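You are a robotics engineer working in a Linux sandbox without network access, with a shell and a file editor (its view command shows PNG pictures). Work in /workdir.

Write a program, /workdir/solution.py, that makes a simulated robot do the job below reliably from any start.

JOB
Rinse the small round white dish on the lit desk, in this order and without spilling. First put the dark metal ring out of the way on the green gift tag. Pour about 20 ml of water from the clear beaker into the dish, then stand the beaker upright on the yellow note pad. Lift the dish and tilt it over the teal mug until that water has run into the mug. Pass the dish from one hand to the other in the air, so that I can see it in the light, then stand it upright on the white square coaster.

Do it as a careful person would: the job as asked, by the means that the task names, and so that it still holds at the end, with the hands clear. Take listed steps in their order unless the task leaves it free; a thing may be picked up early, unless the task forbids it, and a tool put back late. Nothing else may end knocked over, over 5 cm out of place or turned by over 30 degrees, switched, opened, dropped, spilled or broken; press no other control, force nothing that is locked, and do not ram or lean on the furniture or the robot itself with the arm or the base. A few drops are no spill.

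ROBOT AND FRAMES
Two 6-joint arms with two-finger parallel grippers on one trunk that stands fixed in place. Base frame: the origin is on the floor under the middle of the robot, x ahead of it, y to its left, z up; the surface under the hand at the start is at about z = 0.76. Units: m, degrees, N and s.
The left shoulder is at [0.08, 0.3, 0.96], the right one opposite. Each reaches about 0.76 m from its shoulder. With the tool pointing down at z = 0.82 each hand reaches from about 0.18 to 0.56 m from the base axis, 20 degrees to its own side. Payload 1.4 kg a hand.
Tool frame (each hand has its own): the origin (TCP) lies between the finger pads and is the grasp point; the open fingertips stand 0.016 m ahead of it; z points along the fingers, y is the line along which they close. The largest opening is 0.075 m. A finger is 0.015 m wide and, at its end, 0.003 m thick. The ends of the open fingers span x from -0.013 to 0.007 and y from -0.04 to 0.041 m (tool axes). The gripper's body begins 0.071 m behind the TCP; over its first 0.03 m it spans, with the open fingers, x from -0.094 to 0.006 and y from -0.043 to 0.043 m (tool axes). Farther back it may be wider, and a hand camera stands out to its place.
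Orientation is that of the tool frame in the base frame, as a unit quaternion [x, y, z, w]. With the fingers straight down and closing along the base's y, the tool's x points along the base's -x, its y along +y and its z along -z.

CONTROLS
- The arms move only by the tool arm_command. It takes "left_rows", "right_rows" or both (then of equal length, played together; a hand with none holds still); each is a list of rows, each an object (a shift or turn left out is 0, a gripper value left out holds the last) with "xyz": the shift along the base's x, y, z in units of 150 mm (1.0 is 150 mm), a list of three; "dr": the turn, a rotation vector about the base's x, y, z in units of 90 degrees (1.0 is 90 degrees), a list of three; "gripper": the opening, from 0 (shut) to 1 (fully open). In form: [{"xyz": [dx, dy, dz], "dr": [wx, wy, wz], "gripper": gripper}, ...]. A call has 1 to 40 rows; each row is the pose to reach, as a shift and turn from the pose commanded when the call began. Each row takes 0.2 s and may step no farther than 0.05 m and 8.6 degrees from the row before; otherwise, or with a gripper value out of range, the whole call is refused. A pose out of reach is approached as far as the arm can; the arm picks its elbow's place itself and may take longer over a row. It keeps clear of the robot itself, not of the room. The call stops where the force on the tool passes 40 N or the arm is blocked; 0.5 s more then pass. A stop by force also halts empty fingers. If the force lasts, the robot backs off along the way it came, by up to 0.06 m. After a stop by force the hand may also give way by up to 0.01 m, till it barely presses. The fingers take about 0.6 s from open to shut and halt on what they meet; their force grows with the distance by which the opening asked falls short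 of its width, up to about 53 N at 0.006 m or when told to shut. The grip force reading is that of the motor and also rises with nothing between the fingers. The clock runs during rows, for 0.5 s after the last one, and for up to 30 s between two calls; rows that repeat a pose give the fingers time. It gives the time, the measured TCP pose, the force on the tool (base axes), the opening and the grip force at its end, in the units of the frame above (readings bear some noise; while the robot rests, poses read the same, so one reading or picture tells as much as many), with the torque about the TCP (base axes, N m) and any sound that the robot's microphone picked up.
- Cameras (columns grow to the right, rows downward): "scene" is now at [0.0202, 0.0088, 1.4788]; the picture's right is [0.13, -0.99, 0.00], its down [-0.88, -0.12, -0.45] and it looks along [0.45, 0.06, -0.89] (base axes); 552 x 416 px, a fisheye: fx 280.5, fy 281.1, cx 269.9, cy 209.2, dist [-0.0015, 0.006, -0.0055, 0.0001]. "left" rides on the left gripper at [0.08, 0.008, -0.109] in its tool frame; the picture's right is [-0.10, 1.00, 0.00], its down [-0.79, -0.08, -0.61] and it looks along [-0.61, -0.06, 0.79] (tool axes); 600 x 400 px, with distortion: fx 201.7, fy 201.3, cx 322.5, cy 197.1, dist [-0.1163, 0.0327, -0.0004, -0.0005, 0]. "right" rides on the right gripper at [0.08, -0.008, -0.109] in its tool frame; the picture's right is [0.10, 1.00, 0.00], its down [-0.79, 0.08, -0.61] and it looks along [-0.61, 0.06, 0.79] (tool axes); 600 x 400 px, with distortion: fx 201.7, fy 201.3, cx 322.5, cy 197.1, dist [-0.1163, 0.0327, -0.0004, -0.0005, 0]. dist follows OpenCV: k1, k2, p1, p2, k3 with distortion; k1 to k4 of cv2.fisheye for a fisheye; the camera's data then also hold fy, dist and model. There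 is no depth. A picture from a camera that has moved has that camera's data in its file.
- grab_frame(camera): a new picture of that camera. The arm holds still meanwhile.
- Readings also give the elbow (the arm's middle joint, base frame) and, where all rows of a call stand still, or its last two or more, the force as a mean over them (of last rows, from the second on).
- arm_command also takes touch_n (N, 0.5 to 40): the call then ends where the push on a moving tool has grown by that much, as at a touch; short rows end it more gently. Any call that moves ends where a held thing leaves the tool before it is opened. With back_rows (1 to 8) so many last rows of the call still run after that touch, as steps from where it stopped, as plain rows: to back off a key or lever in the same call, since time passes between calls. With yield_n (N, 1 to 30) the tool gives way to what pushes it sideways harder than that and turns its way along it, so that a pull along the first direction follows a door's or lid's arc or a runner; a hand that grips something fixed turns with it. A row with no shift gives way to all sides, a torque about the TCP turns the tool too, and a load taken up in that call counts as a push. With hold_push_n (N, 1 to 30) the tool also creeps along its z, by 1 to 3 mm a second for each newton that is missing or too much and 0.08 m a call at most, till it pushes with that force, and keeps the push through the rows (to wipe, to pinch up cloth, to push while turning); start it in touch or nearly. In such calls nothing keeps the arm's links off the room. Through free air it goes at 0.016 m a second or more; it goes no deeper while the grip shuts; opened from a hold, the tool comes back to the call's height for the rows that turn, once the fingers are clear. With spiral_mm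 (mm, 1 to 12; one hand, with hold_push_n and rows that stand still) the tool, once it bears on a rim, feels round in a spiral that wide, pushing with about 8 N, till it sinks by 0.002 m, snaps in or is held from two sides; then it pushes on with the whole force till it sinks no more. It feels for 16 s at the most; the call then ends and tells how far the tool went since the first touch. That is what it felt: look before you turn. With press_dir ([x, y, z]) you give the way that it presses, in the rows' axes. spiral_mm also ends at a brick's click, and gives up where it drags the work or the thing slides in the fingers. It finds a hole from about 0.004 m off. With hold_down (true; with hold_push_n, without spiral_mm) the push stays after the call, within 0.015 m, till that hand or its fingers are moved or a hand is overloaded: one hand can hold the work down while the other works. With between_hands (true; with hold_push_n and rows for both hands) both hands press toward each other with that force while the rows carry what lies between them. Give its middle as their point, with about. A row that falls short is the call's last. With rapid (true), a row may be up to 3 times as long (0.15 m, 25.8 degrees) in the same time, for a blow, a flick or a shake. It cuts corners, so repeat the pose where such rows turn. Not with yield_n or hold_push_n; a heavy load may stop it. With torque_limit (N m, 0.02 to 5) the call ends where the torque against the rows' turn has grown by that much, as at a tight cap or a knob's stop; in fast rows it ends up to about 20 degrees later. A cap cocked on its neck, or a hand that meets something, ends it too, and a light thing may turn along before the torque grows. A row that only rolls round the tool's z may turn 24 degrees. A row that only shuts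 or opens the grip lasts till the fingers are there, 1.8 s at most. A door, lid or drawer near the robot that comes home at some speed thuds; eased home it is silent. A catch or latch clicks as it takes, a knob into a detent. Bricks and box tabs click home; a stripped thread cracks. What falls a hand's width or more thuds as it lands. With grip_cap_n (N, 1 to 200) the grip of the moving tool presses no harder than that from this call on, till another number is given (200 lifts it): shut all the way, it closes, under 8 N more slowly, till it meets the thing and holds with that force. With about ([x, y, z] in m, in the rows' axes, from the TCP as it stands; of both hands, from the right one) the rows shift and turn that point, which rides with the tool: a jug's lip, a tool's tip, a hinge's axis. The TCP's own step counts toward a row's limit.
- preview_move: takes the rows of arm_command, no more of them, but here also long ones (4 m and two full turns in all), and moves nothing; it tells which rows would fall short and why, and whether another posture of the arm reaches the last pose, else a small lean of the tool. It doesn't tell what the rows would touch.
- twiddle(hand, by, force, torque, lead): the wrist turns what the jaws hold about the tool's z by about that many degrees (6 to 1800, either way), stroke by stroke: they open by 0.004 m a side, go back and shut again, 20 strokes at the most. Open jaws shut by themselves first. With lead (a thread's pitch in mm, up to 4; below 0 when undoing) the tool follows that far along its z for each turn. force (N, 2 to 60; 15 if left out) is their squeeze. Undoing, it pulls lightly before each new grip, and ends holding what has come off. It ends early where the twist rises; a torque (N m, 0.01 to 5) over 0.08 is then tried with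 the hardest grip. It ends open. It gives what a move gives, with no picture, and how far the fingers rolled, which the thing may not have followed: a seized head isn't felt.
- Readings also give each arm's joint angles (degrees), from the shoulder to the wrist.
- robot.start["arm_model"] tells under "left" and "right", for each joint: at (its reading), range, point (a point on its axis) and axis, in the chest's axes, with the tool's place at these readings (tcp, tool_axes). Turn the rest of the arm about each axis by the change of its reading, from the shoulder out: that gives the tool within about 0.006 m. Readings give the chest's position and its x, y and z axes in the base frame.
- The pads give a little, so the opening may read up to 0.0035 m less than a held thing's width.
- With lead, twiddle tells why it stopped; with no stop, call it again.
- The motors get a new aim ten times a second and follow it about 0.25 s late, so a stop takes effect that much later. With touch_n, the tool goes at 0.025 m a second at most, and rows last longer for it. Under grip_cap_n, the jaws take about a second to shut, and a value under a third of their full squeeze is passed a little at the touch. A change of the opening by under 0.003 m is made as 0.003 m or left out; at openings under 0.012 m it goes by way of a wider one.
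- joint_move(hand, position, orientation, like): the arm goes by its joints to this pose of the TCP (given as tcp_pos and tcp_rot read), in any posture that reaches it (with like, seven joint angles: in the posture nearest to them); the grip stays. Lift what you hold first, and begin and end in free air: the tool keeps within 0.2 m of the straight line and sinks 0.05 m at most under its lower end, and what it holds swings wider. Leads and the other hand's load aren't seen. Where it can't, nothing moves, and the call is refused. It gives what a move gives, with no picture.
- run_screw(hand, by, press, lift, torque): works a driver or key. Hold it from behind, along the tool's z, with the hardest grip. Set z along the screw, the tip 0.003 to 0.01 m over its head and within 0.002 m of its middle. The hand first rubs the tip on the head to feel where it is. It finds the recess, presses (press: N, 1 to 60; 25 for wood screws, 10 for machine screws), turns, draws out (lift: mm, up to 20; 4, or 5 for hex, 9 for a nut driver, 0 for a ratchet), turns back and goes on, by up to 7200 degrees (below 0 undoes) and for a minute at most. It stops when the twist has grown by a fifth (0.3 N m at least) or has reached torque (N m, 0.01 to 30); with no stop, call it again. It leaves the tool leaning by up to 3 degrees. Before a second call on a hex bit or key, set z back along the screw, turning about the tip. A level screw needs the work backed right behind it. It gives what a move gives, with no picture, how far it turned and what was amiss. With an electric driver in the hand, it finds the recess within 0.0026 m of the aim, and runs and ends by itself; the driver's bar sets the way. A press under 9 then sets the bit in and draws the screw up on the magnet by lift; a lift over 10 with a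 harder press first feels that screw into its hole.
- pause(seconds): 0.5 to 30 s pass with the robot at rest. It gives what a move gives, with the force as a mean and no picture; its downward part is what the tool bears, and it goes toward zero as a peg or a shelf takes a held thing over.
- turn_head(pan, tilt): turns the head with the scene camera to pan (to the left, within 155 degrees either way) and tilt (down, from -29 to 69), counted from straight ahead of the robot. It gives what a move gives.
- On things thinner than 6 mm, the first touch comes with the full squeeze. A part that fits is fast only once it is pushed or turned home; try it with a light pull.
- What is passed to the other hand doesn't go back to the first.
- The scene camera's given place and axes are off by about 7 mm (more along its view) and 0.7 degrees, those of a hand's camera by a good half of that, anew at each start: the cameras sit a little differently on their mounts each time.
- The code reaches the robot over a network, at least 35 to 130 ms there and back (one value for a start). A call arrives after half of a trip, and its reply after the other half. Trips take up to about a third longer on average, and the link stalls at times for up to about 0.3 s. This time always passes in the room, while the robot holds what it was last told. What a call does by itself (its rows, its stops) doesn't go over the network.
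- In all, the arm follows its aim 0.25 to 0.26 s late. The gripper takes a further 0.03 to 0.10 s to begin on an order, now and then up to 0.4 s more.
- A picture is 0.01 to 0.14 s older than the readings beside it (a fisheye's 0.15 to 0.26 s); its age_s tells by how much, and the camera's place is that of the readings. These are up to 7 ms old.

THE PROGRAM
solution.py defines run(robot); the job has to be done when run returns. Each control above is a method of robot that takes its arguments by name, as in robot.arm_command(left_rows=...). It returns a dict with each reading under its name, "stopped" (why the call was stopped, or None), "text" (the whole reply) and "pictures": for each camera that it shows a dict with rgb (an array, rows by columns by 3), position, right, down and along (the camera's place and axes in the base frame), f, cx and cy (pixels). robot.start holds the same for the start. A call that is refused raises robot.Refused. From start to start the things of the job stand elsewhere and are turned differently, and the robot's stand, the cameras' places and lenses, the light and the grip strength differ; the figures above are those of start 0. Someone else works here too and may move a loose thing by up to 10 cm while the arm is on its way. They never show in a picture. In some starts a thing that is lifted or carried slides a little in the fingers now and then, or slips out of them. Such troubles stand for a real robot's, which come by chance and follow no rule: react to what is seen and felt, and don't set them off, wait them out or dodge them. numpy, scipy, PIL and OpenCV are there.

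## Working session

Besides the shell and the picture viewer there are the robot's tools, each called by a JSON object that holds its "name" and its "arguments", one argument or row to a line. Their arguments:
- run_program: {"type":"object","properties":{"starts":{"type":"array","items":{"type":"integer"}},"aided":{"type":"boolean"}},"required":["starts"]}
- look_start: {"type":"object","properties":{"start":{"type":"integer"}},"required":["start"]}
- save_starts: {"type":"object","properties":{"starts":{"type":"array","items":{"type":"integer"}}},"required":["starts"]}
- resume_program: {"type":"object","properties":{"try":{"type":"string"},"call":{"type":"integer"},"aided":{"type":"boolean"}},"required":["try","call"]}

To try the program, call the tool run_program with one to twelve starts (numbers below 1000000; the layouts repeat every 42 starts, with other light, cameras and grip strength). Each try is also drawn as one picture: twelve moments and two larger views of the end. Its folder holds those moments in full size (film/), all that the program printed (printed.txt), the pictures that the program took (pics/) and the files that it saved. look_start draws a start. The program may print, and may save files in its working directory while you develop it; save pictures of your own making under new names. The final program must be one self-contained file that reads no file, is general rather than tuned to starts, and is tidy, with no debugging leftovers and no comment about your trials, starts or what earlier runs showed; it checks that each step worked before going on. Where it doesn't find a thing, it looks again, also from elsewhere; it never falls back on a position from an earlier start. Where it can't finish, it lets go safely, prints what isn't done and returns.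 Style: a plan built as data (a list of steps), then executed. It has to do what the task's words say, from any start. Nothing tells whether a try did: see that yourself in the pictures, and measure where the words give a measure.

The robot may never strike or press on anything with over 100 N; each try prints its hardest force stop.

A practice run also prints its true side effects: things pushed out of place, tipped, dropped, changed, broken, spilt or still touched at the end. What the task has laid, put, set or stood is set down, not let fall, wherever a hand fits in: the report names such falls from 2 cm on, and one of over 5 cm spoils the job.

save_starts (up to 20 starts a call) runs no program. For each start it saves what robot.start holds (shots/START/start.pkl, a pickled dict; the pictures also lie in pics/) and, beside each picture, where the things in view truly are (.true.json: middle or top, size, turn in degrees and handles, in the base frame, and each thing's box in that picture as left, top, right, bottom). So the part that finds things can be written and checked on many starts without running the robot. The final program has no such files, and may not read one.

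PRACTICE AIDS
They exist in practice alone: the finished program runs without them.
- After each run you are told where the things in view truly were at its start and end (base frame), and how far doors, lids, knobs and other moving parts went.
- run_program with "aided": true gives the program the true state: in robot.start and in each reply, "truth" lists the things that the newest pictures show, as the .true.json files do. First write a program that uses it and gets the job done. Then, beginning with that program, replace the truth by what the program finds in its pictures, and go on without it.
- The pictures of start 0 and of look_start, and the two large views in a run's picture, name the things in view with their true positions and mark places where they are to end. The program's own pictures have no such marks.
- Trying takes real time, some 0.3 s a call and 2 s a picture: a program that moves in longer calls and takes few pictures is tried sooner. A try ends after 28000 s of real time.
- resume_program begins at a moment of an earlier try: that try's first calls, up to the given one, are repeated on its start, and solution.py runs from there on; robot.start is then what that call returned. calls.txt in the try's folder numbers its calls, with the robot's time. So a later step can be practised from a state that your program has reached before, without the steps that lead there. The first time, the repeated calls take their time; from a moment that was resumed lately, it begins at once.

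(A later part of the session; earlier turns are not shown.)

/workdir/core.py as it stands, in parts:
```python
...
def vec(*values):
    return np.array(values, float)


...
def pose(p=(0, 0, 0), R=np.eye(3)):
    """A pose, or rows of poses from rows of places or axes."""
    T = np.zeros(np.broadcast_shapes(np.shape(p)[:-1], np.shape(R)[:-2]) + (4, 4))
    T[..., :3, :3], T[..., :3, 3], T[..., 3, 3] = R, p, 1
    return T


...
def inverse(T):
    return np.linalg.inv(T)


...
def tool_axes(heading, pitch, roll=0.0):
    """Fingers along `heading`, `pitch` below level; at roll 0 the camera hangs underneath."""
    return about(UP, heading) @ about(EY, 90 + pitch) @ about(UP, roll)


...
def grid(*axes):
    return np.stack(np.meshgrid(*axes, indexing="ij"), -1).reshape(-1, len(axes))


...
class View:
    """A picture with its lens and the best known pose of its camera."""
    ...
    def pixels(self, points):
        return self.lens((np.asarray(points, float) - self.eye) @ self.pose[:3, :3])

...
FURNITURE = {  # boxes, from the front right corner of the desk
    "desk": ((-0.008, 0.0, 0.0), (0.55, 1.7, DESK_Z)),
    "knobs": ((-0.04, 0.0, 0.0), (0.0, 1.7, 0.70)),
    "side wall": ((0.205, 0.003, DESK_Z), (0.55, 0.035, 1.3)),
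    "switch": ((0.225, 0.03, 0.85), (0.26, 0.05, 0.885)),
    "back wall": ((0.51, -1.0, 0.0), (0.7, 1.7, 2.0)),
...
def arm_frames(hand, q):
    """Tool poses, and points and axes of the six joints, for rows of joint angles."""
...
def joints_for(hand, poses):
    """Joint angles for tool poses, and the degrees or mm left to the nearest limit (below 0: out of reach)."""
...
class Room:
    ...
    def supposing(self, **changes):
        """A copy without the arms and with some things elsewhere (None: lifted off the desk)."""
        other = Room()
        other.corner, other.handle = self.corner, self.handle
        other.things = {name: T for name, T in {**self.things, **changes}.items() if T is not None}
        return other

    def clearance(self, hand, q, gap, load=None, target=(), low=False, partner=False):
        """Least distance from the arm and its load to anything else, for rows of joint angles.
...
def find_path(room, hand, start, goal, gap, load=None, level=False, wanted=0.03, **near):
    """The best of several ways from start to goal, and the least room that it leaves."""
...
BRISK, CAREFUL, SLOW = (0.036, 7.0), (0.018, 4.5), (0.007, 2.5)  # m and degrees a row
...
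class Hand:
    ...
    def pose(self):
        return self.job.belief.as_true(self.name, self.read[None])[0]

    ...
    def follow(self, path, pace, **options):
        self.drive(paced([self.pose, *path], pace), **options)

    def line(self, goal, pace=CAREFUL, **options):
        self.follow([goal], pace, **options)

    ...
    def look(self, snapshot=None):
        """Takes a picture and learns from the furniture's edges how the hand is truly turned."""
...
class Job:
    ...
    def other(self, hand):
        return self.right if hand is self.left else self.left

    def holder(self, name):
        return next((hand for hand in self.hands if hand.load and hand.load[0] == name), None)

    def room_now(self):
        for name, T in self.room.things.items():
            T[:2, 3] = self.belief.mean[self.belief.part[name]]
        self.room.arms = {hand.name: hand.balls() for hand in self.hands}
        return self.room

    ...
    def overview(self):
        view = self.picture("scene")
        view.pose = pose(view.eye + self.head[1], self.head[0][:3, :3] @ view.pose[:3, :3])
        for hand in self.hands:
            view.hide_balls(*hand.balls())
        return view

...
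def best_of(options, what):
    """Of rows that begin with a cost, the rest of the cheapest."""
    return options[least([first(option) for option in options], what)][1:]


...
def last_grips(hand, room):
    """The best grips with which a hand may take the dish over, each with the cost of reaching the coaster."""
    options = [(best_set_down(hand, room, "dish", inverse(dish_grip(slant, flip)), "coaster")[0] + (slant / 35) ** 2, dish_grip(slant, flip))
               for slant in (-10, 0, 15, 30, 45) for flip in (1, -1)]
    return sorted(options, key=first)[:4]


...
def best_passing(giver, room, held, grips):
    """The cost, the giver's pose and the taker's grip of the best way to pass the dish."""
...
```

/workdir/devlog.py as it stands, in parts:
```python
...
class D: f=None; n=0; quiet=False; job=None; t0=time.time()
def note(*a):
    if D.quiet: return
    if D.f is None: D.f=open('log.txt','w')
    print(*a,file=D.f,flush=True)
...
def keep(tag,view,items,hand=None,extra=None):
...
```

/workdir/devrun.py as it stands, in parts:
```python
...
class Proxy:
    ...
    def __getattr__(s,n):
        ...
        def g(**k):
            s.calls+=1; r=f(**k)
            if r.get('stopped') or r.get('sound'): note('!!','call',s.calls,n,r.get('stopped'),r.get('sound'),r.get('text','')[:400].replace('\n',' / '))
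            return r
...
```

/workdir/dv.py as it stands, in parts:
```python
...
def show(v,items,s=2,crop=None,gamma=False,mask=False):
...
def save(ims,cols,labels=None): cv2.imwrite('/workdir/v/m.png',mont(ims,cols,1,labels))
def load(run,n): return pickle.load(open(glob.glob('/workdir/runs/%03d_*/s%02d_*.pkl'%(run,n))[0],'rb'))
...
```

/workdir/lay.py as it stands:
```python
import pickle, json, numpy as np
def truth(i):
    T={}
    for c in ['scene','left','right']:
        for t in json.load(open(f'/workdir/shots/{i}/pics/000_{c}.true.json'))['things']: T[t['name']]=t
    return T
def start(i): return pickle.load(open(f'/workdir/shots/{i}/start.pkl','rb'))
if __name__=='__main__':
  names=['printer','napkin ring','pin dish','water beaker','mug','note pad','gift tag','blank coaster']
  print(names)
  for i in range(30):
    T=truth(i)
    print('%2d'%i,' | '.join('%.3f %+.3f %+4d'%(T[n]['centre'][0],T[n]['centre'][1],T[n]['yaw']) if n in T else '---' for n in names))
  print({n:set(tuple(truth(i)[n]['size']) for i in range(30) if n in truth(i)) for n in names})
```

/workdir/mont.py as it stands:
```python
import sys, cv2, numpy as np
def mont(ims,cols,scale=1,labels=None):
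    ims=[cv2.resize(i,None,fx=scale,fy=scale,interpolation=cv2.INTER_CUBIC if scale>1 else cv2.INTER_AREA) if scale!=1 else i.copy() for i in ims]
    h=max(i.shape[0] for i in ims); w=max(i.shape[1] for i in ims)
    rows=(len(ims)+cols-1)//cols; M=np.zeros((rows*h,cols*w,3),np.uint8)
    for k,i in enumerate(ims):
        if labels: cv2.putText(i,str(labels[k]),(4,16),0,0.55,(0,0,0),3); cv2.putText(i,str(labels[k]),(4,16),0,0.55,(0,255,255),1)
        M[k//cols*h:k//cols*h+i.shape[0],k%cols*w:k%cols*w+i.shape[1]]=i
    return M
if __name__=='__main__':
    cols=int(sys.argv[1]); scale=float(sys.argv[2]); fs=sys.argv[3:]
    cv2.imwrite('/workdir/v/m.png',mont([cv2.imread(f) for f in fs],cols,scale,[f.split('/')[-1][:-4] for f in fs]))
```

```bash
cd /workdir && ls runs/010_start8 runs/010_start8/film | head -120 | tr '\n' ' '; echo; awk '/===== 6/,/===== 8/' runs/010_start8/log.txt | cut -c1-520 | grep -v "^plan dish\|^survey"
```

```text
runs/010_start8: calls.txt film film.png k001_scene.jpg k001_scene.pkl k002_left_dish.jpg k002_left_dish.pkl k003_left_dish.jpg k003_left_dish.pkl k004_left_dish.jpg k004_left_dish.pkl k005_right_dish.jpg k005_right_dish.pkl k006_right_dish.jpg k006_right_dish.pkl k007_right_dish.jpg k007_right_dish.pkl k008_scene.jpg k008_scene.pkl k009_left_dish.jpg k009_left_dish.pkl k010_left_ring.jpg k010_left_ring.pkl k011_left_dish.jpg k011_left_dish.pkl k012_left_ring.jpg k012_left_ring.pkl k013_left_held.jpg k013_left_held.pkl k014_scene.jpg k014_scene.pkl k015_left_held.jpg k015_left_held.pkl k016_left_tag.jpg k016_left_tag.pkl k017_left_held.jpg k017_left_held.pkl k018_left_tag.jpg k018_left_tag.pkl k019_left_ring.jpg k019_left_ring.pkl k020_scene.jpg k020_scene.pkl k021_left_beaker.jpg k021_left_beaker.pkl k022_left_beaker.jpg k022_left_beaker.pkl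 k023_left_held.jpg k023_left_held.pkl k024_scene.jpg k024_scene.pkl k025_left_held.jpg k025_left_held.pkl k026_left_dish.jpg k026_left_dish.pkl k027_gauge.jpg k027_gauge.pkl k028_left_held.jpg k028_left_held.pkl k029_left_dish.jpg k029_left_dish.pkl k030_gauge.jpg k030_gauge.pkl k031_left_held.jpg k031_left_held.pkl k032_left_dish.jpg k032_left_dish.pkl k033_left_held.jpg k033_left_held.pkl k034_left_dish.jpg k034_left_dish.pkl k035_gauge.jpg k035_gauge.pkl k036_left_held.jpg k036_left_held.pkl k037_left_dish.jpg k037_left_dish.pkl k038_gauge.jpg k038_gauge.pkl k039_scene.jpg k039_scene.pkl k040_left_held.jpg k040_left_held.pkl k041_left_pad.jpg k041_left_pad.pkl k042_left_held.jpg k042_left_held.pkl k043_left_pad.jpg k043_left_pad.pkl k044_left_beaker.jpg k044_left_beaker.pkl k045_scene.jpg k045_scene.pkl k046_right_dish.jpg k046_right_dish.pkl k047_right_dish.jpg k047_right_dish.pkl k048_right_held.jpg k048_right_held.pkl k049_scene.jpg k049_scene.pkl k050_right_held.jpg k050_right_held.pkl k051_right_mug.jpg k051_right_mug.pkl k052_right_held.jpg k052_right_held.pkl k053_right_mug.jpg k053_right_mug.pkl k054_right_held.jpg k054_right_held.pkl k055_right_mug.jpg k055_right_mug.pkl k056_right_held.jpg k056_right_held.pkl k057_scene.jpg k057_scene.pkl k058_scene.jpg k058_scene.pkl 
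===== 6 empty the dish into the mug
  > k045_scene
plan passing left 2.42
plan passing left 1.05
plan passing right 0.92
plan passing left 2.89
plan passing right 0.52
plan passing left 0.72
plan passing right 1.18
plan passing right 0.45
path right free 0.046
drive right 149.7 to [ 0.3684 -0.0357  0.8692] off [ 0.6  0.2 -0.7] [-0.  -0.2 -0.1] bias [ 0.13  0.09 -0.08  0.35  0.1   0.1 ] gap 0.0204
look right turn [-0.04  0.02 -0.08] sd [0.18 0.14 0.14] doubt 0.6 True
  > k046_right_dish
spot right dish score 1.00 off [-1.9  0.4 -0.2] sd [0.6 0.2 0.7]
drive right 152.3 to [ 0.3737 -0.0336  0.8109] off [-3.4  0.2 -2.1] [-0.4  0.5  0. ] bias [ 0.13  0.06 -0.1  -0.02  0.    0.1 ] gap 0.0204
look right turn [-0.15  0.02 -0.13] sd [0.23 0.13 0.17] doubt 0.6 True
  > k047_right_dish
spot right dish score 1.00 off [-0.3  1.  -0.3] sd [0.7 0.2 0.6]
drive right 154.3 to [ 0.3737 -0.0335  0.8109] off [0.7 1.7 0. ] [ 0.3 -0.3  0.2] bias [ 0.07  0.06 -0.09  0.34  0.05  0.11] gap 0.0204
drive right 156.8 to [ 0.3893 -0.0271  0.7862] off [1.1 1.6 0.9] [ 0.5 -0.3 -0.1] bias [ 0.07  0.06 -0.09  0.34  0.05  0.11] gap 0.0204
drive right 158.4 to [ 0.3893 -0.0271  0.7862] off [1.8 3.  1.4] [ 0.5 -0.5 -0. ] bias [ 0.07  0.06 -0.09  0.34  0.05  0.11] gap 0.0204
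grip right 0 -> 0.0022 49.7 [ 0.3971 -0.0206  0.7934] [-0.7, -0.4, 3.6]
drive right 162.2 to [ 0.3971 -0.0206  0.8334] off [-2.4 -2.4 -3.9] [-0.5  0.6  0.1] bias [ 0.12 -0.08 -0.28  0.21  0.05  0.11] gap 0.0022
  > k048_right_held
held right dish score 0.07 moved [0. 0. 0.] [0. 0. 0.] gap 0.0022
look right turn [-0.31 -0.02  0.11] sd [0.25 0.13 0.14] doubt 0.6 True
  > k049_scene
emptying plan 0.51 106.62809274489243 60.0
path right free 0.031
drive right 167.7 to [ 0.4389 -0.2234  0.9204] off [-0.8 -0.8 -0.9] [-0.5  0.1 -0.3] bias [ 0.09  0.07 -0.49  0.32 -0.3  -0.03] gap 0.0022
  > k050_right_held
held right dish score 0.59 moved [  7.5  -0.4 -11.5] [ 0.4 -2.8 -0.3] gap 0.0022
look right turn [-0.18 -0.27  0.23] sd [0.15 0.17 0.13] doubt 0.6 True
  > k051_right_mug
spot right mug score 0.65 off [ 0.8  5.8 -0.3] sd [0.5 0.5 1. ]
drive right 170.9 to [ 0.4494 -0.2163  0.9033] off [-0.7  0.1  0.7] [0.2 0.  0. ] bias [ 0.12  0.15 -0.53  0.25 -0.18 -0.  ] gap 0.0019
  > k052_right_held
held right dish score 0.39 moved [0. 0. 0.] [0. 0. 0.] gap 0.0019
look right turn [ 0.06  0.12 -0.16] sd [0.18 0.15 0.15] doubt 0.6 True
  > k053_right_mug
spot right mug score 0.58 off [-1.6  0.9  0.7] sd [0.4 0.3 0.8]
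drive right 175.9 to [ 0.4345 -0.1673  0.9248] off [-1.   1.5 -0.2] [0.8 0.4 0.5] bias [ 0.1   0.51 -0.84  0.68  0.37  0.45] gap 0.0019
  > k054_right_held
held right dish score 0.84 moved [-0.5  0.4 -0.4] [0.9 0.8 0.1] gap 0.0019
look right turn [ 0.31  0.38 -0.2 ] sd [0.14 0.18 0.18] doubt 0.6 True
  > k055_right_mug
spot right mug score 0.80 off [-0.9 -0.5  3.2] sd [0.3 0.2 0.4]
drive right 183.0 to [ 0.4487 -0.2187  0.8903] off [ 0.9 -0.7 -1.5] [-0.7  0.8 -0.2] bias [ 0.01  0.15 -0.3   0.15 -0.09  0.32] gap 0.0019
  > k056_right_held
held right dish score 0.77 moved [0.2 0.1 0.3] [ 0.6 -0.8 -0.1] gap 0.0019
look right turn [ 0.32 -0.03  0.25] sd [0.18 0.16 0.16] doubt 0.6 True
== state 6 after call 98 real 224s
===== 7 pass the dish to the other hand
  > k057_scene
plan passing right 2.32
path right free 0.013
!! call 100 arm_command stopped in row 13 (right hand): the arm was blocked (forearm on something outside); the commanded pose is now the measured one None clock: 187.4 / left_tcp_pos: [0.2652, 0.3643, 0.9791] / left_tcp_rot: [-0.025, 0.947, -0.01, 0.319] / left_force: [0.5, 0.4, 0.2] / left_ft_torque: [0.0, 0.01, -0.01] / left_finger_gap: 0.0749 / left_finger_force: 0.0 / left_joint angles: [-25.8, -36.7, 0.0, 134.2, 48.1, 74.6, -17.9] / left_elbow: [-0.0641, 0.2398, 1.172] / right_tcp_pos: [0.3806, -0.1114, 0.929
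SETBACK pass the dish to the other hand the right arm was stopped: stopped in row 13 (right hand): the arm was blocked (forearm on something outside); the commanded pose is now the measured one
drive right 189.2 to [ 0.3895 -0.1135  0.9394] off [-2.8  0.2 -3.3] [-0.1  0.9 -0.3] bias [ 0.   -0.06 -0.46  0.14  0.03 -0.26] gap 0.0019
desk [ 0.356  -0.249  -0.0019] fit 0.78 [-0.2113  1.0356 -0.0858]
  > k058_scene
  > k059_scene
plan passing right 2.32
path right free 0.039
!! call 106 arm_command stopped in row 6 (right hand): the arm was blocked (forearm on something outside); the commanded pose is now the measured one None clock: 194.6 / left_tcp_pos: [0.2653, 0.3642, 0.9791] / left_tcp_rot: [-0.025, 0.947, -0.01, 0.319] / left_force: [-0.7, -0.8, 0.2] / left_ft_torque: [-0.02, 0.07, 0.04] / left_finger_gap: 0.0749 / left_finger_force: 0.0 / left_joint angles: [-25.7, -36.7, 0.0, 134.2, 48.1, 74.6, -17.9] / left_elbow: [-0.0641, 0.2398, 1.172] / right_tcp_pos: [0.3667, -0.1105, 0.9
SETBACK pass the dish to the other hand the right arm was stopped: stopped in row 6 (right hand): the arm was blocked (forearm on something outside); the commanded pose is now the measured one
drive right 196.8 to [ 0.376  -0.1119  0.9578] off [ 3.2  1.  -3.9] [-0.2 -0.2 -0. ] bias [-0.06  0.    0.19  0.38 -0.12 -0.07] gap 0.0019
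desk [ 0.3565 -0.2487 -0.0014] fit 0.78 [-0.2193  0.9814 -0.0508]
  > k060_scene
  > k061_scene
plan passing right 2.32
path right free 0.041
drive right 203.3 to [ 0.4264 -0.0243  0.8933] off [ 2.4  0.3 -2.1] [ 0.3 -0.5 -0.1] bias [ 0.01 -0.11  0.08  0.93 -0.07 -0.07] gap 0.0019
  > k062_right_held
held right dish score 0.24 moved [0. 0. 0.] [0. 0. 0.] gap 0.0019
look right turn [-0.   -0.1  -0.03] sd [0.18 0.18 0.2 ] doubt 0.6 True
drive right 205.2 to [ 0.4264 -0.0243  0.8933] off [ 0.3 -0.3 -1.3] [-0.1  0.2 -0.1] bias [ 0.01 -0.26  0.14  0.91 -0.07 -0.07] gap 0.0019
path left free 0.045
drive left 208.7 to [0.4206 0.0623 0.9777] off [ 1.7  1.3 -2.7] [0.  0.1 0.3] bias [-0.07  0.01 -0.18 -0.05 -0.14 -0.19] gap 0.0204
look left turn [0.31 0.23 0.24] sd [0.25 0.17 0.14] doubt 0.6 True
  > k063_left_dish
spot left dish score 0.75 off [ 1.2 13.8 -9.1] sd [0.4 0.6 1.1]
drive left 212.4 to [0.4215 0.0703 0.9104] off [ 0.8 -1.6 -0. ] [-0.   0.2 -0.2] bias [-0.18 -0.3   0.28 -0.31 -0.1  -0.17] gap 0.0204
look left turn [ 0.13  0.01 -0.14] sd [0.2  0.15 0.13] doubt 0.6 True
  > k064_left_dish
spot left dish score 0.63 off [ 2.   0.7 -2.9] sd [0.5 0.7 0.9]
drive left 214.3 to [0.4234 0.0711 0.9076] off [ 0.9 -0.1 -0.6] [-0.2 -0.  -0.1] bias [-0.12 -0.3   0.39 -0.3  -0.1  -0.17] gap 0.0204
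drive left 216.8 to [0.4229 0.0541 0.8828] off [ 1.   0.7 -0.2] [-0.4  0.2 -0.3] bias [-0.12 -0.3   0.39 -0.3  -0.1  -0.17] gap 0.0204
grip left 0 -> 0.0034 50.1 [0.4249 0.0503 0.8841] [5.4, -1.6, 2.0]
  > k065_left_held
held left dish score 0.82 moved [-1.1 -0.6 -2.5] [ 0.7 -4.9  0.6] gap 0.0034
look left turn [-0.16 -0.2   0.12] sd [0.2  0.13 0.14] doubt 0.6 True
grip right 0.02 -> 0.0199 0.1 [ 0.4267 -0.0249  0.8915] [-1.1, -1.4, -2.2]
drive right 222.0 to [ 0.4313 -0.049   0.973 ] off [-0.2  0.5 -1.3] [-0.1  0.3  0.2] bias [-0.04 -0.59  0.52  0.58 -0.05  0.05] gap 0.0199
  > k066_left_held
held left dish score 0.97 moved [-1.   1.5  2.9] [-2.3  1.2 -0.4] gap 0.0029
look left turn [0.07 0.12 0.11] sd [0.21 0.12 0.13] doubt 0.6 True
path right free 0.038
drive right 226.1 to [ 0.27 -0.36  0.97] off [-0.6  2.7 -2.2] [ 0.1 -0.4  0.6] bias [-0.24 -0.19 -0.02  0.88  0.19  0.12] gap 0.0199
== state 7 after call 126 real 273s
===== 8 stand the dish on the coaster
```

```bash
cd /workdir && sed -n 96,110p runs/010_start8/calls.txt | cut -c1-400; ls runs/010_start8/film runs/010_start8/pics | tr '\n' ' ' | cut -c1-1500; cat > t20.py <<'E'
from dv import *
import sys
def kl(run,st,n):
    d=pickle.load(open(glob.glob('/workdir/runs/%03d_start%d/k%03d_*.pkl'%(run,st,n))[0],'rb')); v=View.__new__(View); v.__dict__.update(d['view']); v.log=np.log(v.rgb.astype(np.float32)+12); d['view']=v; return d
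E
cat >> dv.py <<'E'
def kl(run,st,n):
    d=pickle.load(open(glob.glob('/workdir/runs/%03d_start%d/k%03d_*.pkl'%(run,st,n))[0],'rb')); v=View.__new__(View); v.__dict__.update(d['view']); v.log=np.log(v.rgb.astype(np.float32)+12); d['view']=v; return d
def jpgs(run,st,ns,cols=2,s=0.5):
    fs=[glob.glob('/workdir/runs/%03d_start%d/k%03d_*.jpg'%(run,st,n))[0] for n in ns]
    save([cv2.resize(cv2.imread(f),None,fx=s,fy=s,interpolation=cv2.INTER_AREA) for f in fs],cols,[f.split('/')[-1][:-4] for f in fs])
E
python -c "
from dv import *
jpgs(10,8,[57,58,60,61],2,0.7)"
```

```text
96 178.7 s grab_frame
97 183.0 s arm_command
98 183.1 s grab_frame
99 183.4 s grab_frame
100 187.4 s arm_command
101 189.2 s arm_command
102 190.4 s turn_head
103 191.5 s pause
104 191.6 s grab_frame
105 192.1 s grab_frame
106 194.6 s arm_command
107 196.8 s arm_command
108 198.0 s turn_head
109 199.1 s pause
110 199.2 s grab_frame
runs/010_start8/film: 00_0s.png 01_24s.png 02_44s.png 03_58s.png 04_84s.png 05_102s.png 06_115s.png 07_143s.png 08_163s.png 09_192s.png 10_212s.png 11_247s.png  runs/010_start8/pics: 000_left.json 000_left.png 000_right.json 000_right.png 000_scene.json 000_scene.png 006_scene.json 006_scene.png 008_left.json 008_left.png 011_left.json 011_left.png 013_left.json 013_left.png 017_right.json 017_right.png 020_right.json 020_right.png 023_right.json 023_right.png 026_scene.json 026_scene.png 028_left.json 028_left.png 031_left.json 031_left.png 036_left.json 036_left.png 037_scene.json 037_scene.png 040_left.json 040_left.png 042_left.json 042_left.png 051_left.json 051_left.png 054_scene.json 054_scene.png 056_left.json 056_left.png 059_left.json 059_left.png 067_left.json 067_left.png 068_scene.json 068_scene.png 070_left.json 070_left.png 073_left.json 073_left.png 075_left.json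 075_left.png 082_left.json 082_left.png 084_left.json 084_left.png 085_scene.json 085_scene.png 087_left.json 087_left.png 089_left.json 089_left.png 095_left.json 095_left.png 098_scene.json 098_scene.png 100_right.json 100_right.png 103_right.json 103_right.png 110_right.json 110_right.png 111_scene.json 111_scene.png 113_right.json 113_right.png 115_right.json 115_right.png 119_right.json 119_right.png 121_right.json 121_right.png 122_scene.json 122_scene.png 127_scene.json 127_scene.png 128_scene.json 128_scene.png 133_scene.json 133_scene.png 134_scene.json 134_scene.png 136_right.json 136_right.
```

View /workdir/v/m.png

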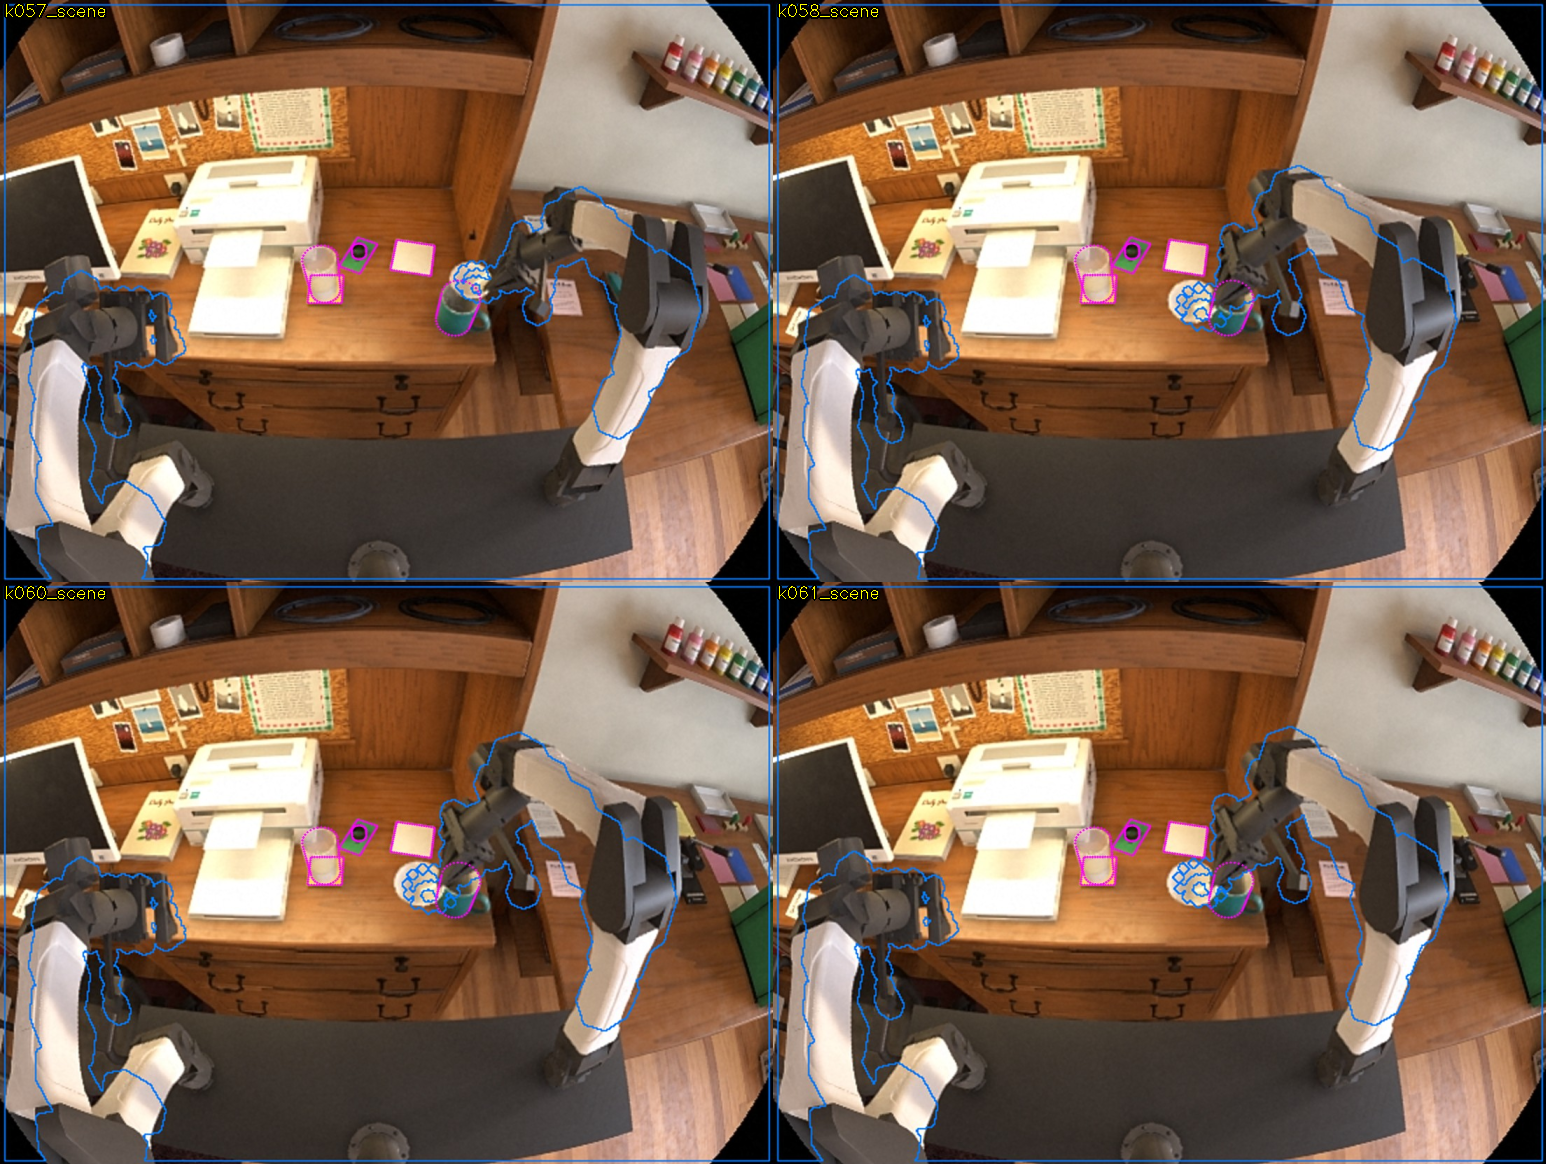

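```bash
cd /workdir && cat > t20.py <<'E'
from dv import *
import devlog; devlog.D.quiet=True
job=pickle.load(open('runs/010_start8/state_6.pkl','rb'))
giver=job.holder('dish'); taker=job.other(giver)
room=job.room_now().supposing()
held_out, grip = best_of([best_passing(giver, room, inverse(giver.load[1]), last_grips(taker, room))], "pass")
path,free=find_path(job.room_now(),giver.name,giver.pose,held_out,giver.gap,giver.load,True)
print('corner',room.corner)
q=joints_for('right',path)[0]; T,P,A=arm_frames('right',q)
for i in range(len(path)): print(i,path[i][:3,3],'elbow',P[i,2]-room.corner,'lower',P[i,3]-room.corner,'wrist',P[i,4]-room.corner,q[i].round(0),room.clearance('right',q[i:i+1],giver.gap,giver.load).round(3))
E
python t20.py; cat runs/010_start8/printed.txt | tail -20
```

```text
corner [ 0.3564 -0.2491 -0.    ]
0 [ 0.4433 -0.2107  0.8934] elbow [-0.1484 -0.0592  1.1907] lower [ 0.0853 -0.0723  1.0968] wrist [ 0.0985 -0.0731  1.0239] [-3. 29. 97. 44. 54. 22.] [0.013]
1 [ 0.437  -0.2023  0.8981] elbow [-0.1523 -0.0559  1.193 ] lower [ 0.0825 -0.064   1.1014] wrist [ 0.0954 -0.0644  1.0285] [-2. 28. 97. 45. 54. 21.] [0.018]
2 [ 0.4306 -0.1938  0.9028] elbow [-0.1562 -0.0526  1.195 ] lower [ 0.0797 -0.0555  1.106 ] wrist [ 0.0922 -0.0557  1.033 ] [-1. 27. 97. 46. 54. 21.] [0.023]
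3 [ 0.4243 -0.1854  0.9075] elbow [-0.1601 -0.0495  1.197 ] lower [ 0.0768 -0.047   1.1106] wrist [ 0.0891 -0.0468  1.0376] [ 1. 26. 98. 47. 54. 20.] [0.027]
4 [ 0.418  -0.1769  0.9122] elbow [-0.1639 -0.0464  1.1988] lower [ 0.0739 -0.0383  1.1152] wrist [ 0.0859 -0.0379  1.0421] [ 2. 25. 98. 48. 54. 20.] [0.032]
5 [ 0.4117 -0.1684  0.9169] elbow [-0.1676 -0.0434  1.2004] lower [ 0.071  -0.0296  1.1197] wrist [ 0.0827 -0.0289  1.0467] [ 3. 24. 98. 48. 53. 20.] [0.037]
6 [ 0.4054 -0.16    0.9216] elbow [-0.1712 -0.0405  1.2019] lower [ 0.068  -0.0207  1.1243] wrist [ 0.0795 -0.0198  1.0512] [ 5. 24. 98. 49. 53. 20.] [0.042]
7 [ 0.3991 -0.1515  0.9263] elbow [-0.1746 -0.0377  1.2033] lower [ 0.0649 -0.0118  1.1289] wrist [ 0.0763 -0.0106  1.0558] [ 6. 23. 98. 50. 53. 19.] [0.047]
8 [ 0.3928 -0.1431  0.931 ] elbow [-0.178  -0.035   1.2045] lower [ 0.0619 -0.0028  1.1335] wrist [ 0.073  -0.0013  1.0603] [ 8. 22. 98. 51. 53. 19.] [0.052]
9 [ 0.3958 -0.1323  0.9276] elbow [-0.1715 -0.0305  1.2015] lower [0.0672 0.0084 1.1299] wrist [0.0786 0.0102 1.0568] [ 9. 24. 96. 51. 53. 19.] [0.051]
10 [ 0.3989 -0.1215  0.9242] elbow [-0.1649 -0.0257  1.1982] lower [0.0725 0.0196 1.1263] wrist [0.0841 0.0218 1.0532] [11. 26. 95. 50. 53. 20.] [0.046]
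11 [ 0.402  -0.1107  0.9207] elbow [-0.1583 -0.0207  1.1944] lower [0.0779 0.0309 1.1227] wrist [0.0896 0.0335 1.0497] [12. 27. 93. 50. 53. 20.] [0.041]
12 [ 0.405  -0.0999  0.9173] elbow [-0.1516 -0.0154  1.1903] lower [0.0833 0.0423 1.1192] wrist [0.0951 0.0452 1.0462] [14. 29. 91. 50. 53. 20.] [0.038]
13 [ 0.4081 -0.0891  0.9139] elbow [-0.145  -0.0097  1.1857] lower [0.0888 0.0538 1.1156] wrist [0.1006 0.057  1.0426] [15. 31. 89. 51. 53. 20.] [0.038]
14 [ 0.4111 -0.0783  0.9104] elbow [-0.1383 -0.0039  1.1807] lower [0.0943 0.0653 1.112 ] wrist [0.1061 0.0688 1.0391] [17. 33. 86. 51. 53. 20.] [0.04]
15 [ 0.4142 -0.0675  0.907 ] elbow [-0.1317  0.0022  1.1751] lower [0.0998 0.0769 1.1085] wrist [0.1115 0.0807 1.0355] [18. 35. 84. 51. 53. 20.] [0.044]
16 [ 0.4173 -0.0567  0.9036] elbow [-0.1252  0.0086  1.169 ] lower [0.1053 0.0886 1.105 ] wrist [0.1169 0.0926 1.032 ] [19. 38. 81. 52. 53. 20.] [0.051]
17 [ 0.4203 -0.0459  0.9002] elbow [-0.1186  0.0151  1.1623] lower [0.1108 0.1003 1.1014] wrist [0.1223 0.1046 1.0285] [20. 40. 78. 53. 53. 20.] [0.059]
18 [ 0.4234 -0.0351  0.8967] elbow [-0.1122  0.0219  1.1549] lower [0.1163 0.1122 1.0979] wrist [0.1276 0.1166 1.0249] [22. 42. 74. 54. 53. 20.] [0.068]
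19 [ 0.4264 -0.0243  0.8933] elbow [-0.1057  0.0289  1.1466] lower [0.1219 0.1241 1.0944] wrist [0.1329 0.1287 1.0214] [23. 45. 71. 55. 53. 20.] [0.072]
pass the dish to the other hand: the right arm was stopped: stopped in row 13 (right hand): the arm was blocked (forearm on something outside); the commanded pose is now the measured one
pass the dish to the other hand: the right arm was stopped: stopped in row 6 (right hand): the arm was blocked (forearm on something outside); the commanded pose is now the measured one
```

```bash
cd /workdir && cat > t21.py <<'E'
from dv import *
def box(im,v,lo,hi,s,col):
    C=grid((lo[0],hi[0]),(lo[1],hi[1]),(lo[2],hi[2]))
    for i in range(8):
        for j in range(i):
            if (np.abs(C[i]-C[j])>1e-9).sum()==1:
                P=C[i]+np.linspace(0,1,60)[:,None]*(C[j]-C[i]); cv2.polylines(im,[np.int32((v.pixels(P)+.5)*s)],False,col,1,cv2.LINE_AA)
d=kl(10,8,58); v=d['view']; c=vec(.356,-.249,0); im=show(v,[],3,gamma=True)
for n,col in (('side wall',(0,255,0)),('hutch',(255,255,0)),('printer',(255,0,255))): box(im,v,c+FURNITURE[n][0],c+FURNITURE[n][1],3,col)
cv2.imwrite('v/m.png',im[:900,300:1600])
E
python t21.py
```

```text
(no output)
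```

View /workdir/v/m.png

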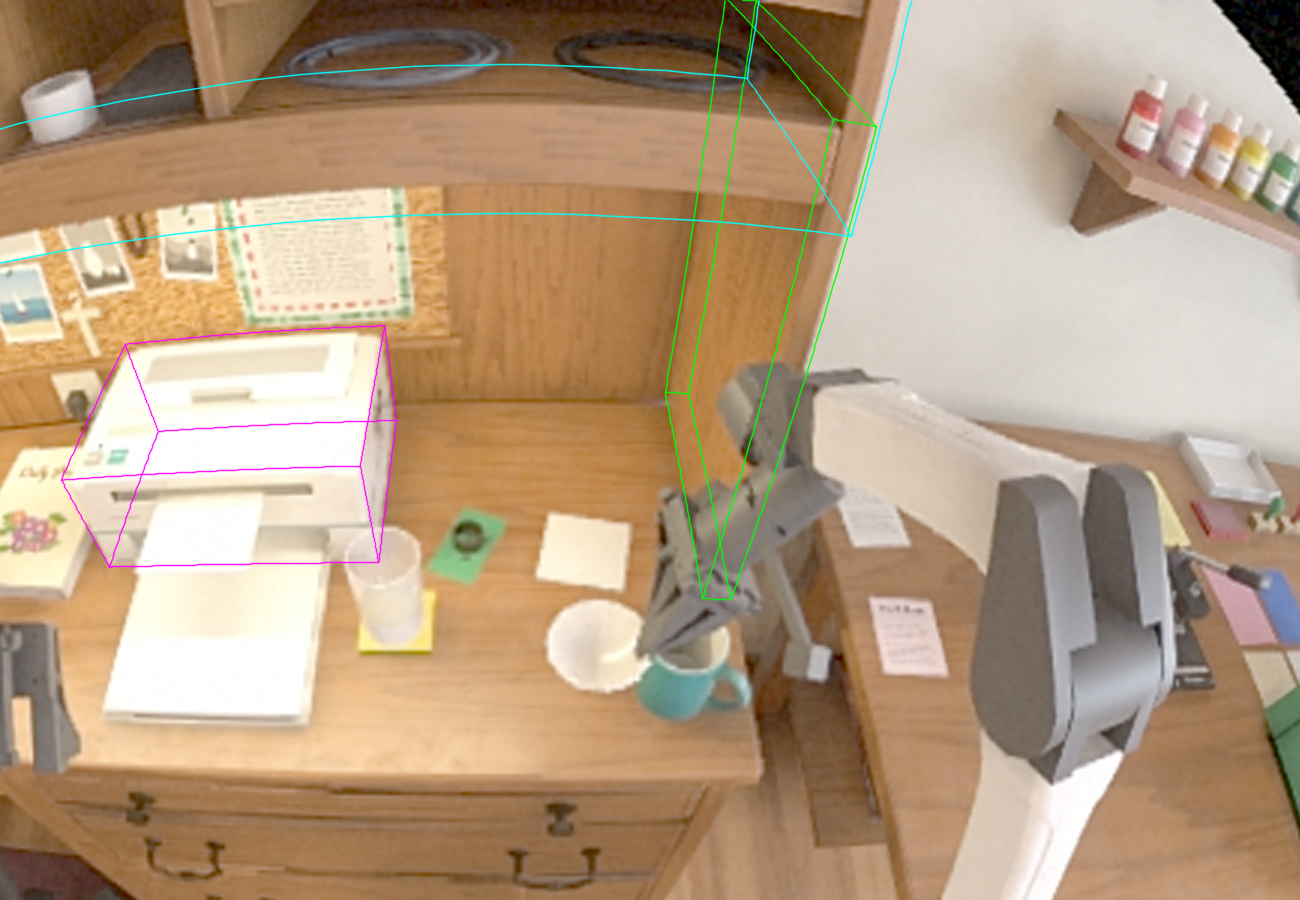

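View /workdir/runs/010_start8/film/09_192s.png

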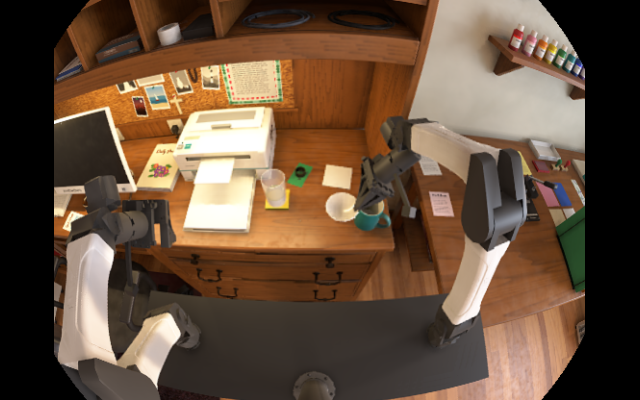

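```bash
cd /workdir && cat runs/010_start8/pics/127_scene.json | head -c 1500; ls runs/010_start8 | grep -v "^k0"; grep -l "forearm\|blocked" runs/*/log.txt runs/*/printed.txt
```

```text
{"position": [0.0306, -0.0002, 1.4888], "right": [-0.0015, -1.0, 0.0], "down": [-0.8201, 0.0012, -0.5722], "along": [0.5722, -0.0008, -0.8201], "f": 280.5, "cx": 269.9, "cy": 209.2, "fy": 281.1, "dist": [-0.0015, 0.006, -0.0055, 0.0001], "model": "fisheye", "age_s": 0.199}calls.txt
film
film.png
log.txt
pics
printed.txt
solution.py
state_0.pkl
state_1.pkl
state_2.pkl
state_3.pkl
state_4.pkl
state_5.pkl
state_6.pkl
state_7.pkl
state_8.pkl
runs/010_start8/log.txt
runs/010_start8/printed.txt
```

```bash
cd /workdir && sed -i "s/r.get('text','')\[:400\]/r.get('text','')[:1200]/" devrun.py && cp runs/010_start8/state_6.pkl st8_6.pkl && cat > solution.py <<'E'
import pickle, numpy as np, core, devrun
from core import *
from devlog import note, keep
def run(robot):
    job=pickle.load(open('/workdir/st8_6.pkl','rb')); job.robot=devrun.Proxy(robot,job.calls)
    giver=job.holder('dish'); taker=job.other(giver)
    room=job.room_now().supposing()
    held_out, grip = best_of([best_passing(giver, room, inverse(giver.load[1]), last_grips(taker, room))], "pass")
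    try:
        path,free=find_path(job.room_now(),giver.name,giver.pose,held_out,giver.gap,giver.load,True)
        for k in range(2,len(path),2):
            giver.follow(path[k-1:k+1],SLOW)
            q=joints_for('right',giver.pose)[0]; T,P,A=arm_frames('right',q)
            note(k,job.readings['right_joint angles'],job.readings['right_elbow'],job.readings['right_force'],'lower',P[0,3]-room.corner,q.round(1))
            if k in (8,): keep('scene',job.overview(),[])
    except Setback as e:
        note(e); q=joints_for('right',giver.pose)[0]; T,P,A=arm_frames('right',q); note('lower',P[0,3]-room.corner,q.round(1))
        keep('scene',job.overview(),[])
    taker.line(pose(vec(.3,.25,1.05),tool_axes(-50,15)),BRISK); taker.look(); keep('side',taker.view,[],taker)
E
```

```text
(no output)
```

{"name": "resume_program", "arguments": {
  "try": "010_start8",
  "call": 98
}}

```text
start 8: the program crashed; ended at 183 s after 0 calls; force stops 0; side effects: dish is still touched; picture: runs/011_start8/film.png
truly, at the start (base frame, m): napkin ring middle [0.42, -0.02, 0.773], turned -90.0 degrees; gift tag middle [0.624, 0.044, 0.761], turned 66.0 degrees; water beaker middle [0.42, 0.12, 0.815], turned -90.0 degrees; pin dish middle [0.42, -0.02, 0.773], turned -90.0 degrees; note pad middle [0.515, 0.115, 0.766], turned -90.0 degrees; mug middle [0.427, -0.179, 0.807], turned -130.0 degrees; blank coaster middle [0.614, -0.087, 0.762], turned -101.0 degrees; copy paper stack middle [0.537, 0.31, 0.776], turned -90.0 degrees; desk light switch middle [0.588, -0.208, 0.866], slid to 0.012 (shut 0.0, open 0.012); bookplate middle [0.5, -0.45, 0.761], turned -94.0 degrees; printer test page button middle [0.63, 0.415, 0.912], slid to -0.0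 (shut 0.0, open 0.002); printer power button middle [0.63, 0.445, 0.912], slid to -0.0 (shut 0.0, open 0.002); desk top drawer middle [0.547, 0.173, 0.663], slid to 0.0 (shut 0.0, open 0.368); printer middle [0.611, 0.31, 0.834], turned -90.0 degrees; stapler head middle [0.468, -0.59, 0.808], turned to -0.0 degrees (shut 0.0, open 12.0); stapler middle [0.47, -0.59, 0.78], turned -90.0 degrees
truly, at the end (base frame, m): napkin ring middle [0.627, 0.043, 0.77], turned -92.0 degrees; gift tag middle [0.624, 0.044, 0.761], turned 66.0 degrees; water beaker middle [0.511, 0.117, 0.827], turned -111.0 degrees; pin dish middle [0.462, -0.184, 0.87], turned -50.0 degrees; note pad middle [0.515, 0.115, 0.766], turned -90.0 degrees; mug middle [0.427, -0.179, 0.807], turned -130.0 degrees; blank coaster middle [0.614, -0.087, 0.762], turned -101.0 degrees; desk light switch middle [0.588, -0.208, 0.866], slid to 0.012 (shut 0.0, open 0.012); bookplate middle [0.5, -0.45, 0.761], turned -94.0 degrees; copy paper stack middle [0.537, 0.31, 0.776], turned -90.0 degrees; folded glasses middle [0.43, 0.61, 0.781], turned -140.0 degrees; folded receipt middle [0.7, -0.45, 0.761], turned -87.0 degrees; printer test page button middle [0.63, 0.415, 0.912], slid to -0.0 (shut 0.0, open 0.002); printer power button middle [0.63, 0.445, 0.912], slid to -0.0 (shut 0.0, open 0.002); stapler head middle [0.468, -0.59, 0.808], turned to -0.0 degrees (shut 0.0, open 12.0); stapler middle [0.47, -0.59, 0.78], turned -90.0 degrees
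truly, parts that move: desk light switch slides from 0 (shut) to 12 (open) mm: 12 at the start, 12 to 12 on the way, 12 at the end; printer test page button slides from 0 (shut) to 2 (open) mm: -0 at the start, -0 to -0 on the way, -0 at the end; printer power button slides from 0 (shut) to 2 (open) mm: -0 at the start, -0 to -0 on the way, -0 at the end; desk top drawer slides from 0 (shut) to 368 (open) mm: 0 at the start, 0 to 0 on the way, 0 at the end; stapler head turns from 0 (shut) to 12 (open) degrees: -0 at the start, -0 to -0 on the way, -0 at the end; desk middle drawer slides from 0 (shut) to 368 (open) mm: 0 at the start, 0 to 0 on the way, 0 at the end; printer toner lid turns from 0 (shut) to 80 (open) degrees: -0 at the start, -0 to -0 on the way, -0 at the end
Traceback (most recent call last):
  File "solution.py", line 1, in <module>
    import pickle, numpy as np, core, devrun
ModuleNotFoundError: No module named 'core'
```

```bash
cd /workdir && cat runs/010_start8/solution.py; ls runs; cat runs/009*/solution.py | head
```

```text
import sys; sys.path.insert(0,'/workdir')
from devrun import *
def run(robot): play(robot)
003_start0
004_start0
005_start13
005_start4
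005_start8
006_start2
007_start2
008_start2
009_start2
010_start0
010_start3
010_start8
011_start8
import sys; sys.path.insert(0,'/workdir')
from devrun import *
from core import *
def exp(job):
    L,R=job.hands
    for h in job.hands: h.lead=h.way*FRICTION_LAG; h.borne=0.0
    L.bias[:]=0; L.bias[3]=-1; L.borne=.29
    name,it=L.load; it[:3,3]+=inverse(L.pose)[:3,:3]@vec(.004,0,-.002)
    g=inverse(it); room=job.room_now(); D=job.place('dish')
    L.line(shifted(L.pose,.02*UP),SLOW); L.look(); keep('held',L.view,[(name,L.held)],L); L.spot('dish')
```

```bash
cd /workdir && sed -i "1i import sys; sys.path.insert(0,'/workdir')" solution.py && head -3 solution.py
```

```text
import sys; sys.path.insert(0,'/workdir')
import pickle, numpy as np, core, devrun
from core import *
```

{"name": "resume_program", "arguments": {
  "try": "010_start8",
  "call": 98
}}

```text
start 8: the program ran to its end; ended at 204 s after 11 calls; force stops 0; side effects: dish is still touched; picture: runs/012_start8/film.png
truly, at the start (base frame, m): napkin ring middle [0.42, -0.02, 0.773], turned -90.0 degrees; gift tag middle [0.624, 0.044, 0.761], turned 66.0 degrees; water beaker middle [0.42, 0.12, 0.815], turned -90.0 degrees; pin dish middle [0.42, -0.02, 0.773], turned -90.0 degrees; note pad middle [0.515, 0.115, 0.766], turned -90.0 degrees; mug middle [0.427, -0.179, 0.807], turned -130.0 degrees; blank coaster middle [0.614, -0.087, 0.762], turned -101.0 degrees; copy paper stack middle [0.537, 0.31, 0.776], turned -90.0 degrees; desk light switch middle [0.588, -0.208, 0.866], slid to 0.012 (shut 0.0, open 0.012); bookplate middle [0.5, -0.45, 0.761], turned -94.0 degrees; printer test page button middle [0.63, 0.415, 0.912], slid to -0.0 (shut 0.0, open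 0.002); printer power button middle [0.63, 0.445, 0.912], slid to -0.0 (shut 0.0, open 0.002); desk top drawer middle [0.547, 0.173, 0.663], slid to 0.0 (shut 0.0, open 0.368); printer middle [0.611, 0.31, 0.834], turned -90.0 degrees; stapler head middle [0.468, -0.59, 0.808], turned to -0.0 degrees (shut 0.0, open 12.0); stapler middle [0.47, -0.59, 0.78], turned -90.0 degrees
truly, at the end (base frame, m): napkin ring middle [0.627, 0.043, 0.77], turned -92.0 degrees; gift tag middle [0.624, 0.044, 0.761], turned 66.0 degrees; water beaker middle [0.511, 0.117, 0.827], turned -111.0 degrees; pin dish middle [0.387, -0.075, 0.913], turned -32.0 degrees; note pad middle [0.515, 0.115, 0.766], turned -90.0 degrees; mug middle [0.427, -0.179, 0.807], turned -130.0 degrees; blank coaster middle [0.614, -0.087, 0.762], turned -101.0 degrees; copy paper stack middle [0.537, 0.31, 0.776], turned -90.0 degrees; printer test page button middle [0.63, 0.415, 0.912], slid to -0.0 (shut 0.0, open 0.002); bookplate middle [0.5, -0.45, 0.761], turned -94.0 degrees; packing tape roll middle [0.58, 0.315, 1.317], turned -90.0 degrees; card case middle [0.62, 0.24, 1.311], turned -90.0 degrees; desk top drawer middle [0.547, 0.173, 0.663], slid to 0.0 (shut 0.0, open 0.368)
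truly, parts that move: desk light switch slides from 0 (shut) to 12 (open) mm: 12 at the start, 12 to 12 on the way, 12 at the end; printer test page button slides from 0 (shut) to 2 (open) mm: -0 at the start, -0 to -0 on the way, -0 at the end; printer power button slides from 0 (shut) to 2 (open) mm: -0 at the start, -0 to -0 on the way, -0 at the end; desk top drawer slides from 0 (shut) to 368 (open) mm: 0 at the start, 0 to 0 on the way, 0 at the end; stapler head turns from 0 (shut) to 12 (open) degrees: -0 at the start, -0 to -0 on the way, -0 at the end; computer power button slides from 0 (shut) to 2 (open) mm: -0 at the start, -0 to -0 on the way, -0 at the end
```

```bash
cd /workdir && grep -v "^drive" runs/012_start8/log.txt | cut -c1-1300; ls runs/012_start8
```

```text
plan passing right 2.32
2 [-0.4, 27.1, 0.0, 98.4, 47.1, 54.4, 22.3] [0.2001, -0.301, 1.1951] [0.5, -0.4, -1.7] lower [ 0.0802 -0.0555  1.104 ] [[-0.7 27.3 97.5 46.1 53.8 21.1]]
4 [2.2, 25.0, 0.0, 98.9, 48.6, 54.1, 21.4] [0.191, -0.295, 1.1989] [3.8, -1.4, -2.6] lower [ 0.0739 -0.0386  1.1148] [[ 1.9 25.3 97.9 47.6 53.7 20.3]]
6 [4.9, 23.3, 0.0, 99.1, 49.6, 53.7, 20.9] [0.184, -0.289, 1.203] [4.2, -0.7, -1.7] lower [ 0.0677 -0.0222  1.1239] [[ 4.5 23.5 98.3 48.6 53.2 19.6]]
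8 [8.0, 21.8, 0.0, 98.7, 52.3, 53.5, 20.3] [0.1771, -0.284, 1.205] [-0.1, -0.8, -2.0] lower [ 0.0614 -0.0031  1.1345] [[ 7.6 22.  98.  51.2 53.1 19. ]]
  > k001_scene
10 [11.4, 25.2, 0.0, 95.6, 51.5, 53.5, 21.4] [0.19, -0.274, 1.1989] [-3.6, -1.0, -0.6] lower [0.0717 0.021  1.1273] [[11.1 25.4 94.8 50.5 53.2 20.1]]
12 [12.6, 27.1, 0.0, 92.9, 54.0, 53.3, 21.6] [0.197, -0.269, 1.1949] [-12.5, -5.9, 1.0] lower [0.0791 0.0302 1.1262] [[12.2 27.4 92.1 53.  53.1 20.4]]
!! call 106 arm_command stopped in row 8 (right hand): the arm was blocked (forearm on something outside); the commanded pose is now the measured one None clock: 200.0 / left_tcp_pos: [0.2652, 0.3646, 0.9794] / left_tcp_rot: [-0.025, 0.947, -0.01, 0.319] / left_force: [0.0, -0.6, 0.8] / left_ft_torque: [0.04, -0.01, 0.01] / left_finger_gap: 0.0749 / left_finger_force: 0.0 / left_joint angles: [-25.8, -36.7, 0.0, 134.2, 48.1, 74.6, -17.9] / left_elbow: [-0.0639, 0.24, 1.172] / right_tcp_pos: [0.3764, -0.1126, 0.9332] / right_tcp_rot: [0.069, 0.947, 0.3, -0.087] / right_force: [-1.2, -0.6, 0.1] / right_ft_torque: [-0.04, 0.04, 0.02] / right_finger_gap: 0.0019 / right_finger_force: 50.1 / right_joint angles: [12.9, 27.9, 0.0, 89.9, 61.4, 53.6, 21.6] / right_elbow: [0.2002, -0.2681, 1.193] / right joints allow a turn about the tool's z of: [100.0, -140.0] / the right forearm leant on something, up to 37 N / chest position: [-0.0001, 0.0, 0.9599] / chest axes: [[1.0, 0.0001, 0.0001], [-0.0001, 1.0, 0.0], [-0.0001, 0.0, 1.0]] / head pan, tilt: [-0.1, 55.1] / hardest press of base, trunk or arm so far: 31 N / stops so far: 1 / stopped in row 8 (right hand): the arm was blocked (forearm on something outside); the commanded pose is now the measured one
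the right arm was stopped: stopped in row 8 (right hand): the arm was blocked (forearm on something outside); the commanded pose is now the measured one
lower [0.0849 0.0342 1.1337] [[12.6 28.4 88.8 60.5 53.4 20.3]]
  > k002_scene
look left turn [ 0.24 -0.19  0.61] sd [0.1  0.15 0.19] doubt 0.6 True
  > k003_side
calls.txt
film
film.png
k001_scene.jpg
k001_scene.pkl
k002_scene.jpg
k002_scene.pkl
k003_side.jpg
k003_side.pkl
log.txt
pics
printed.txt
solution.py
```

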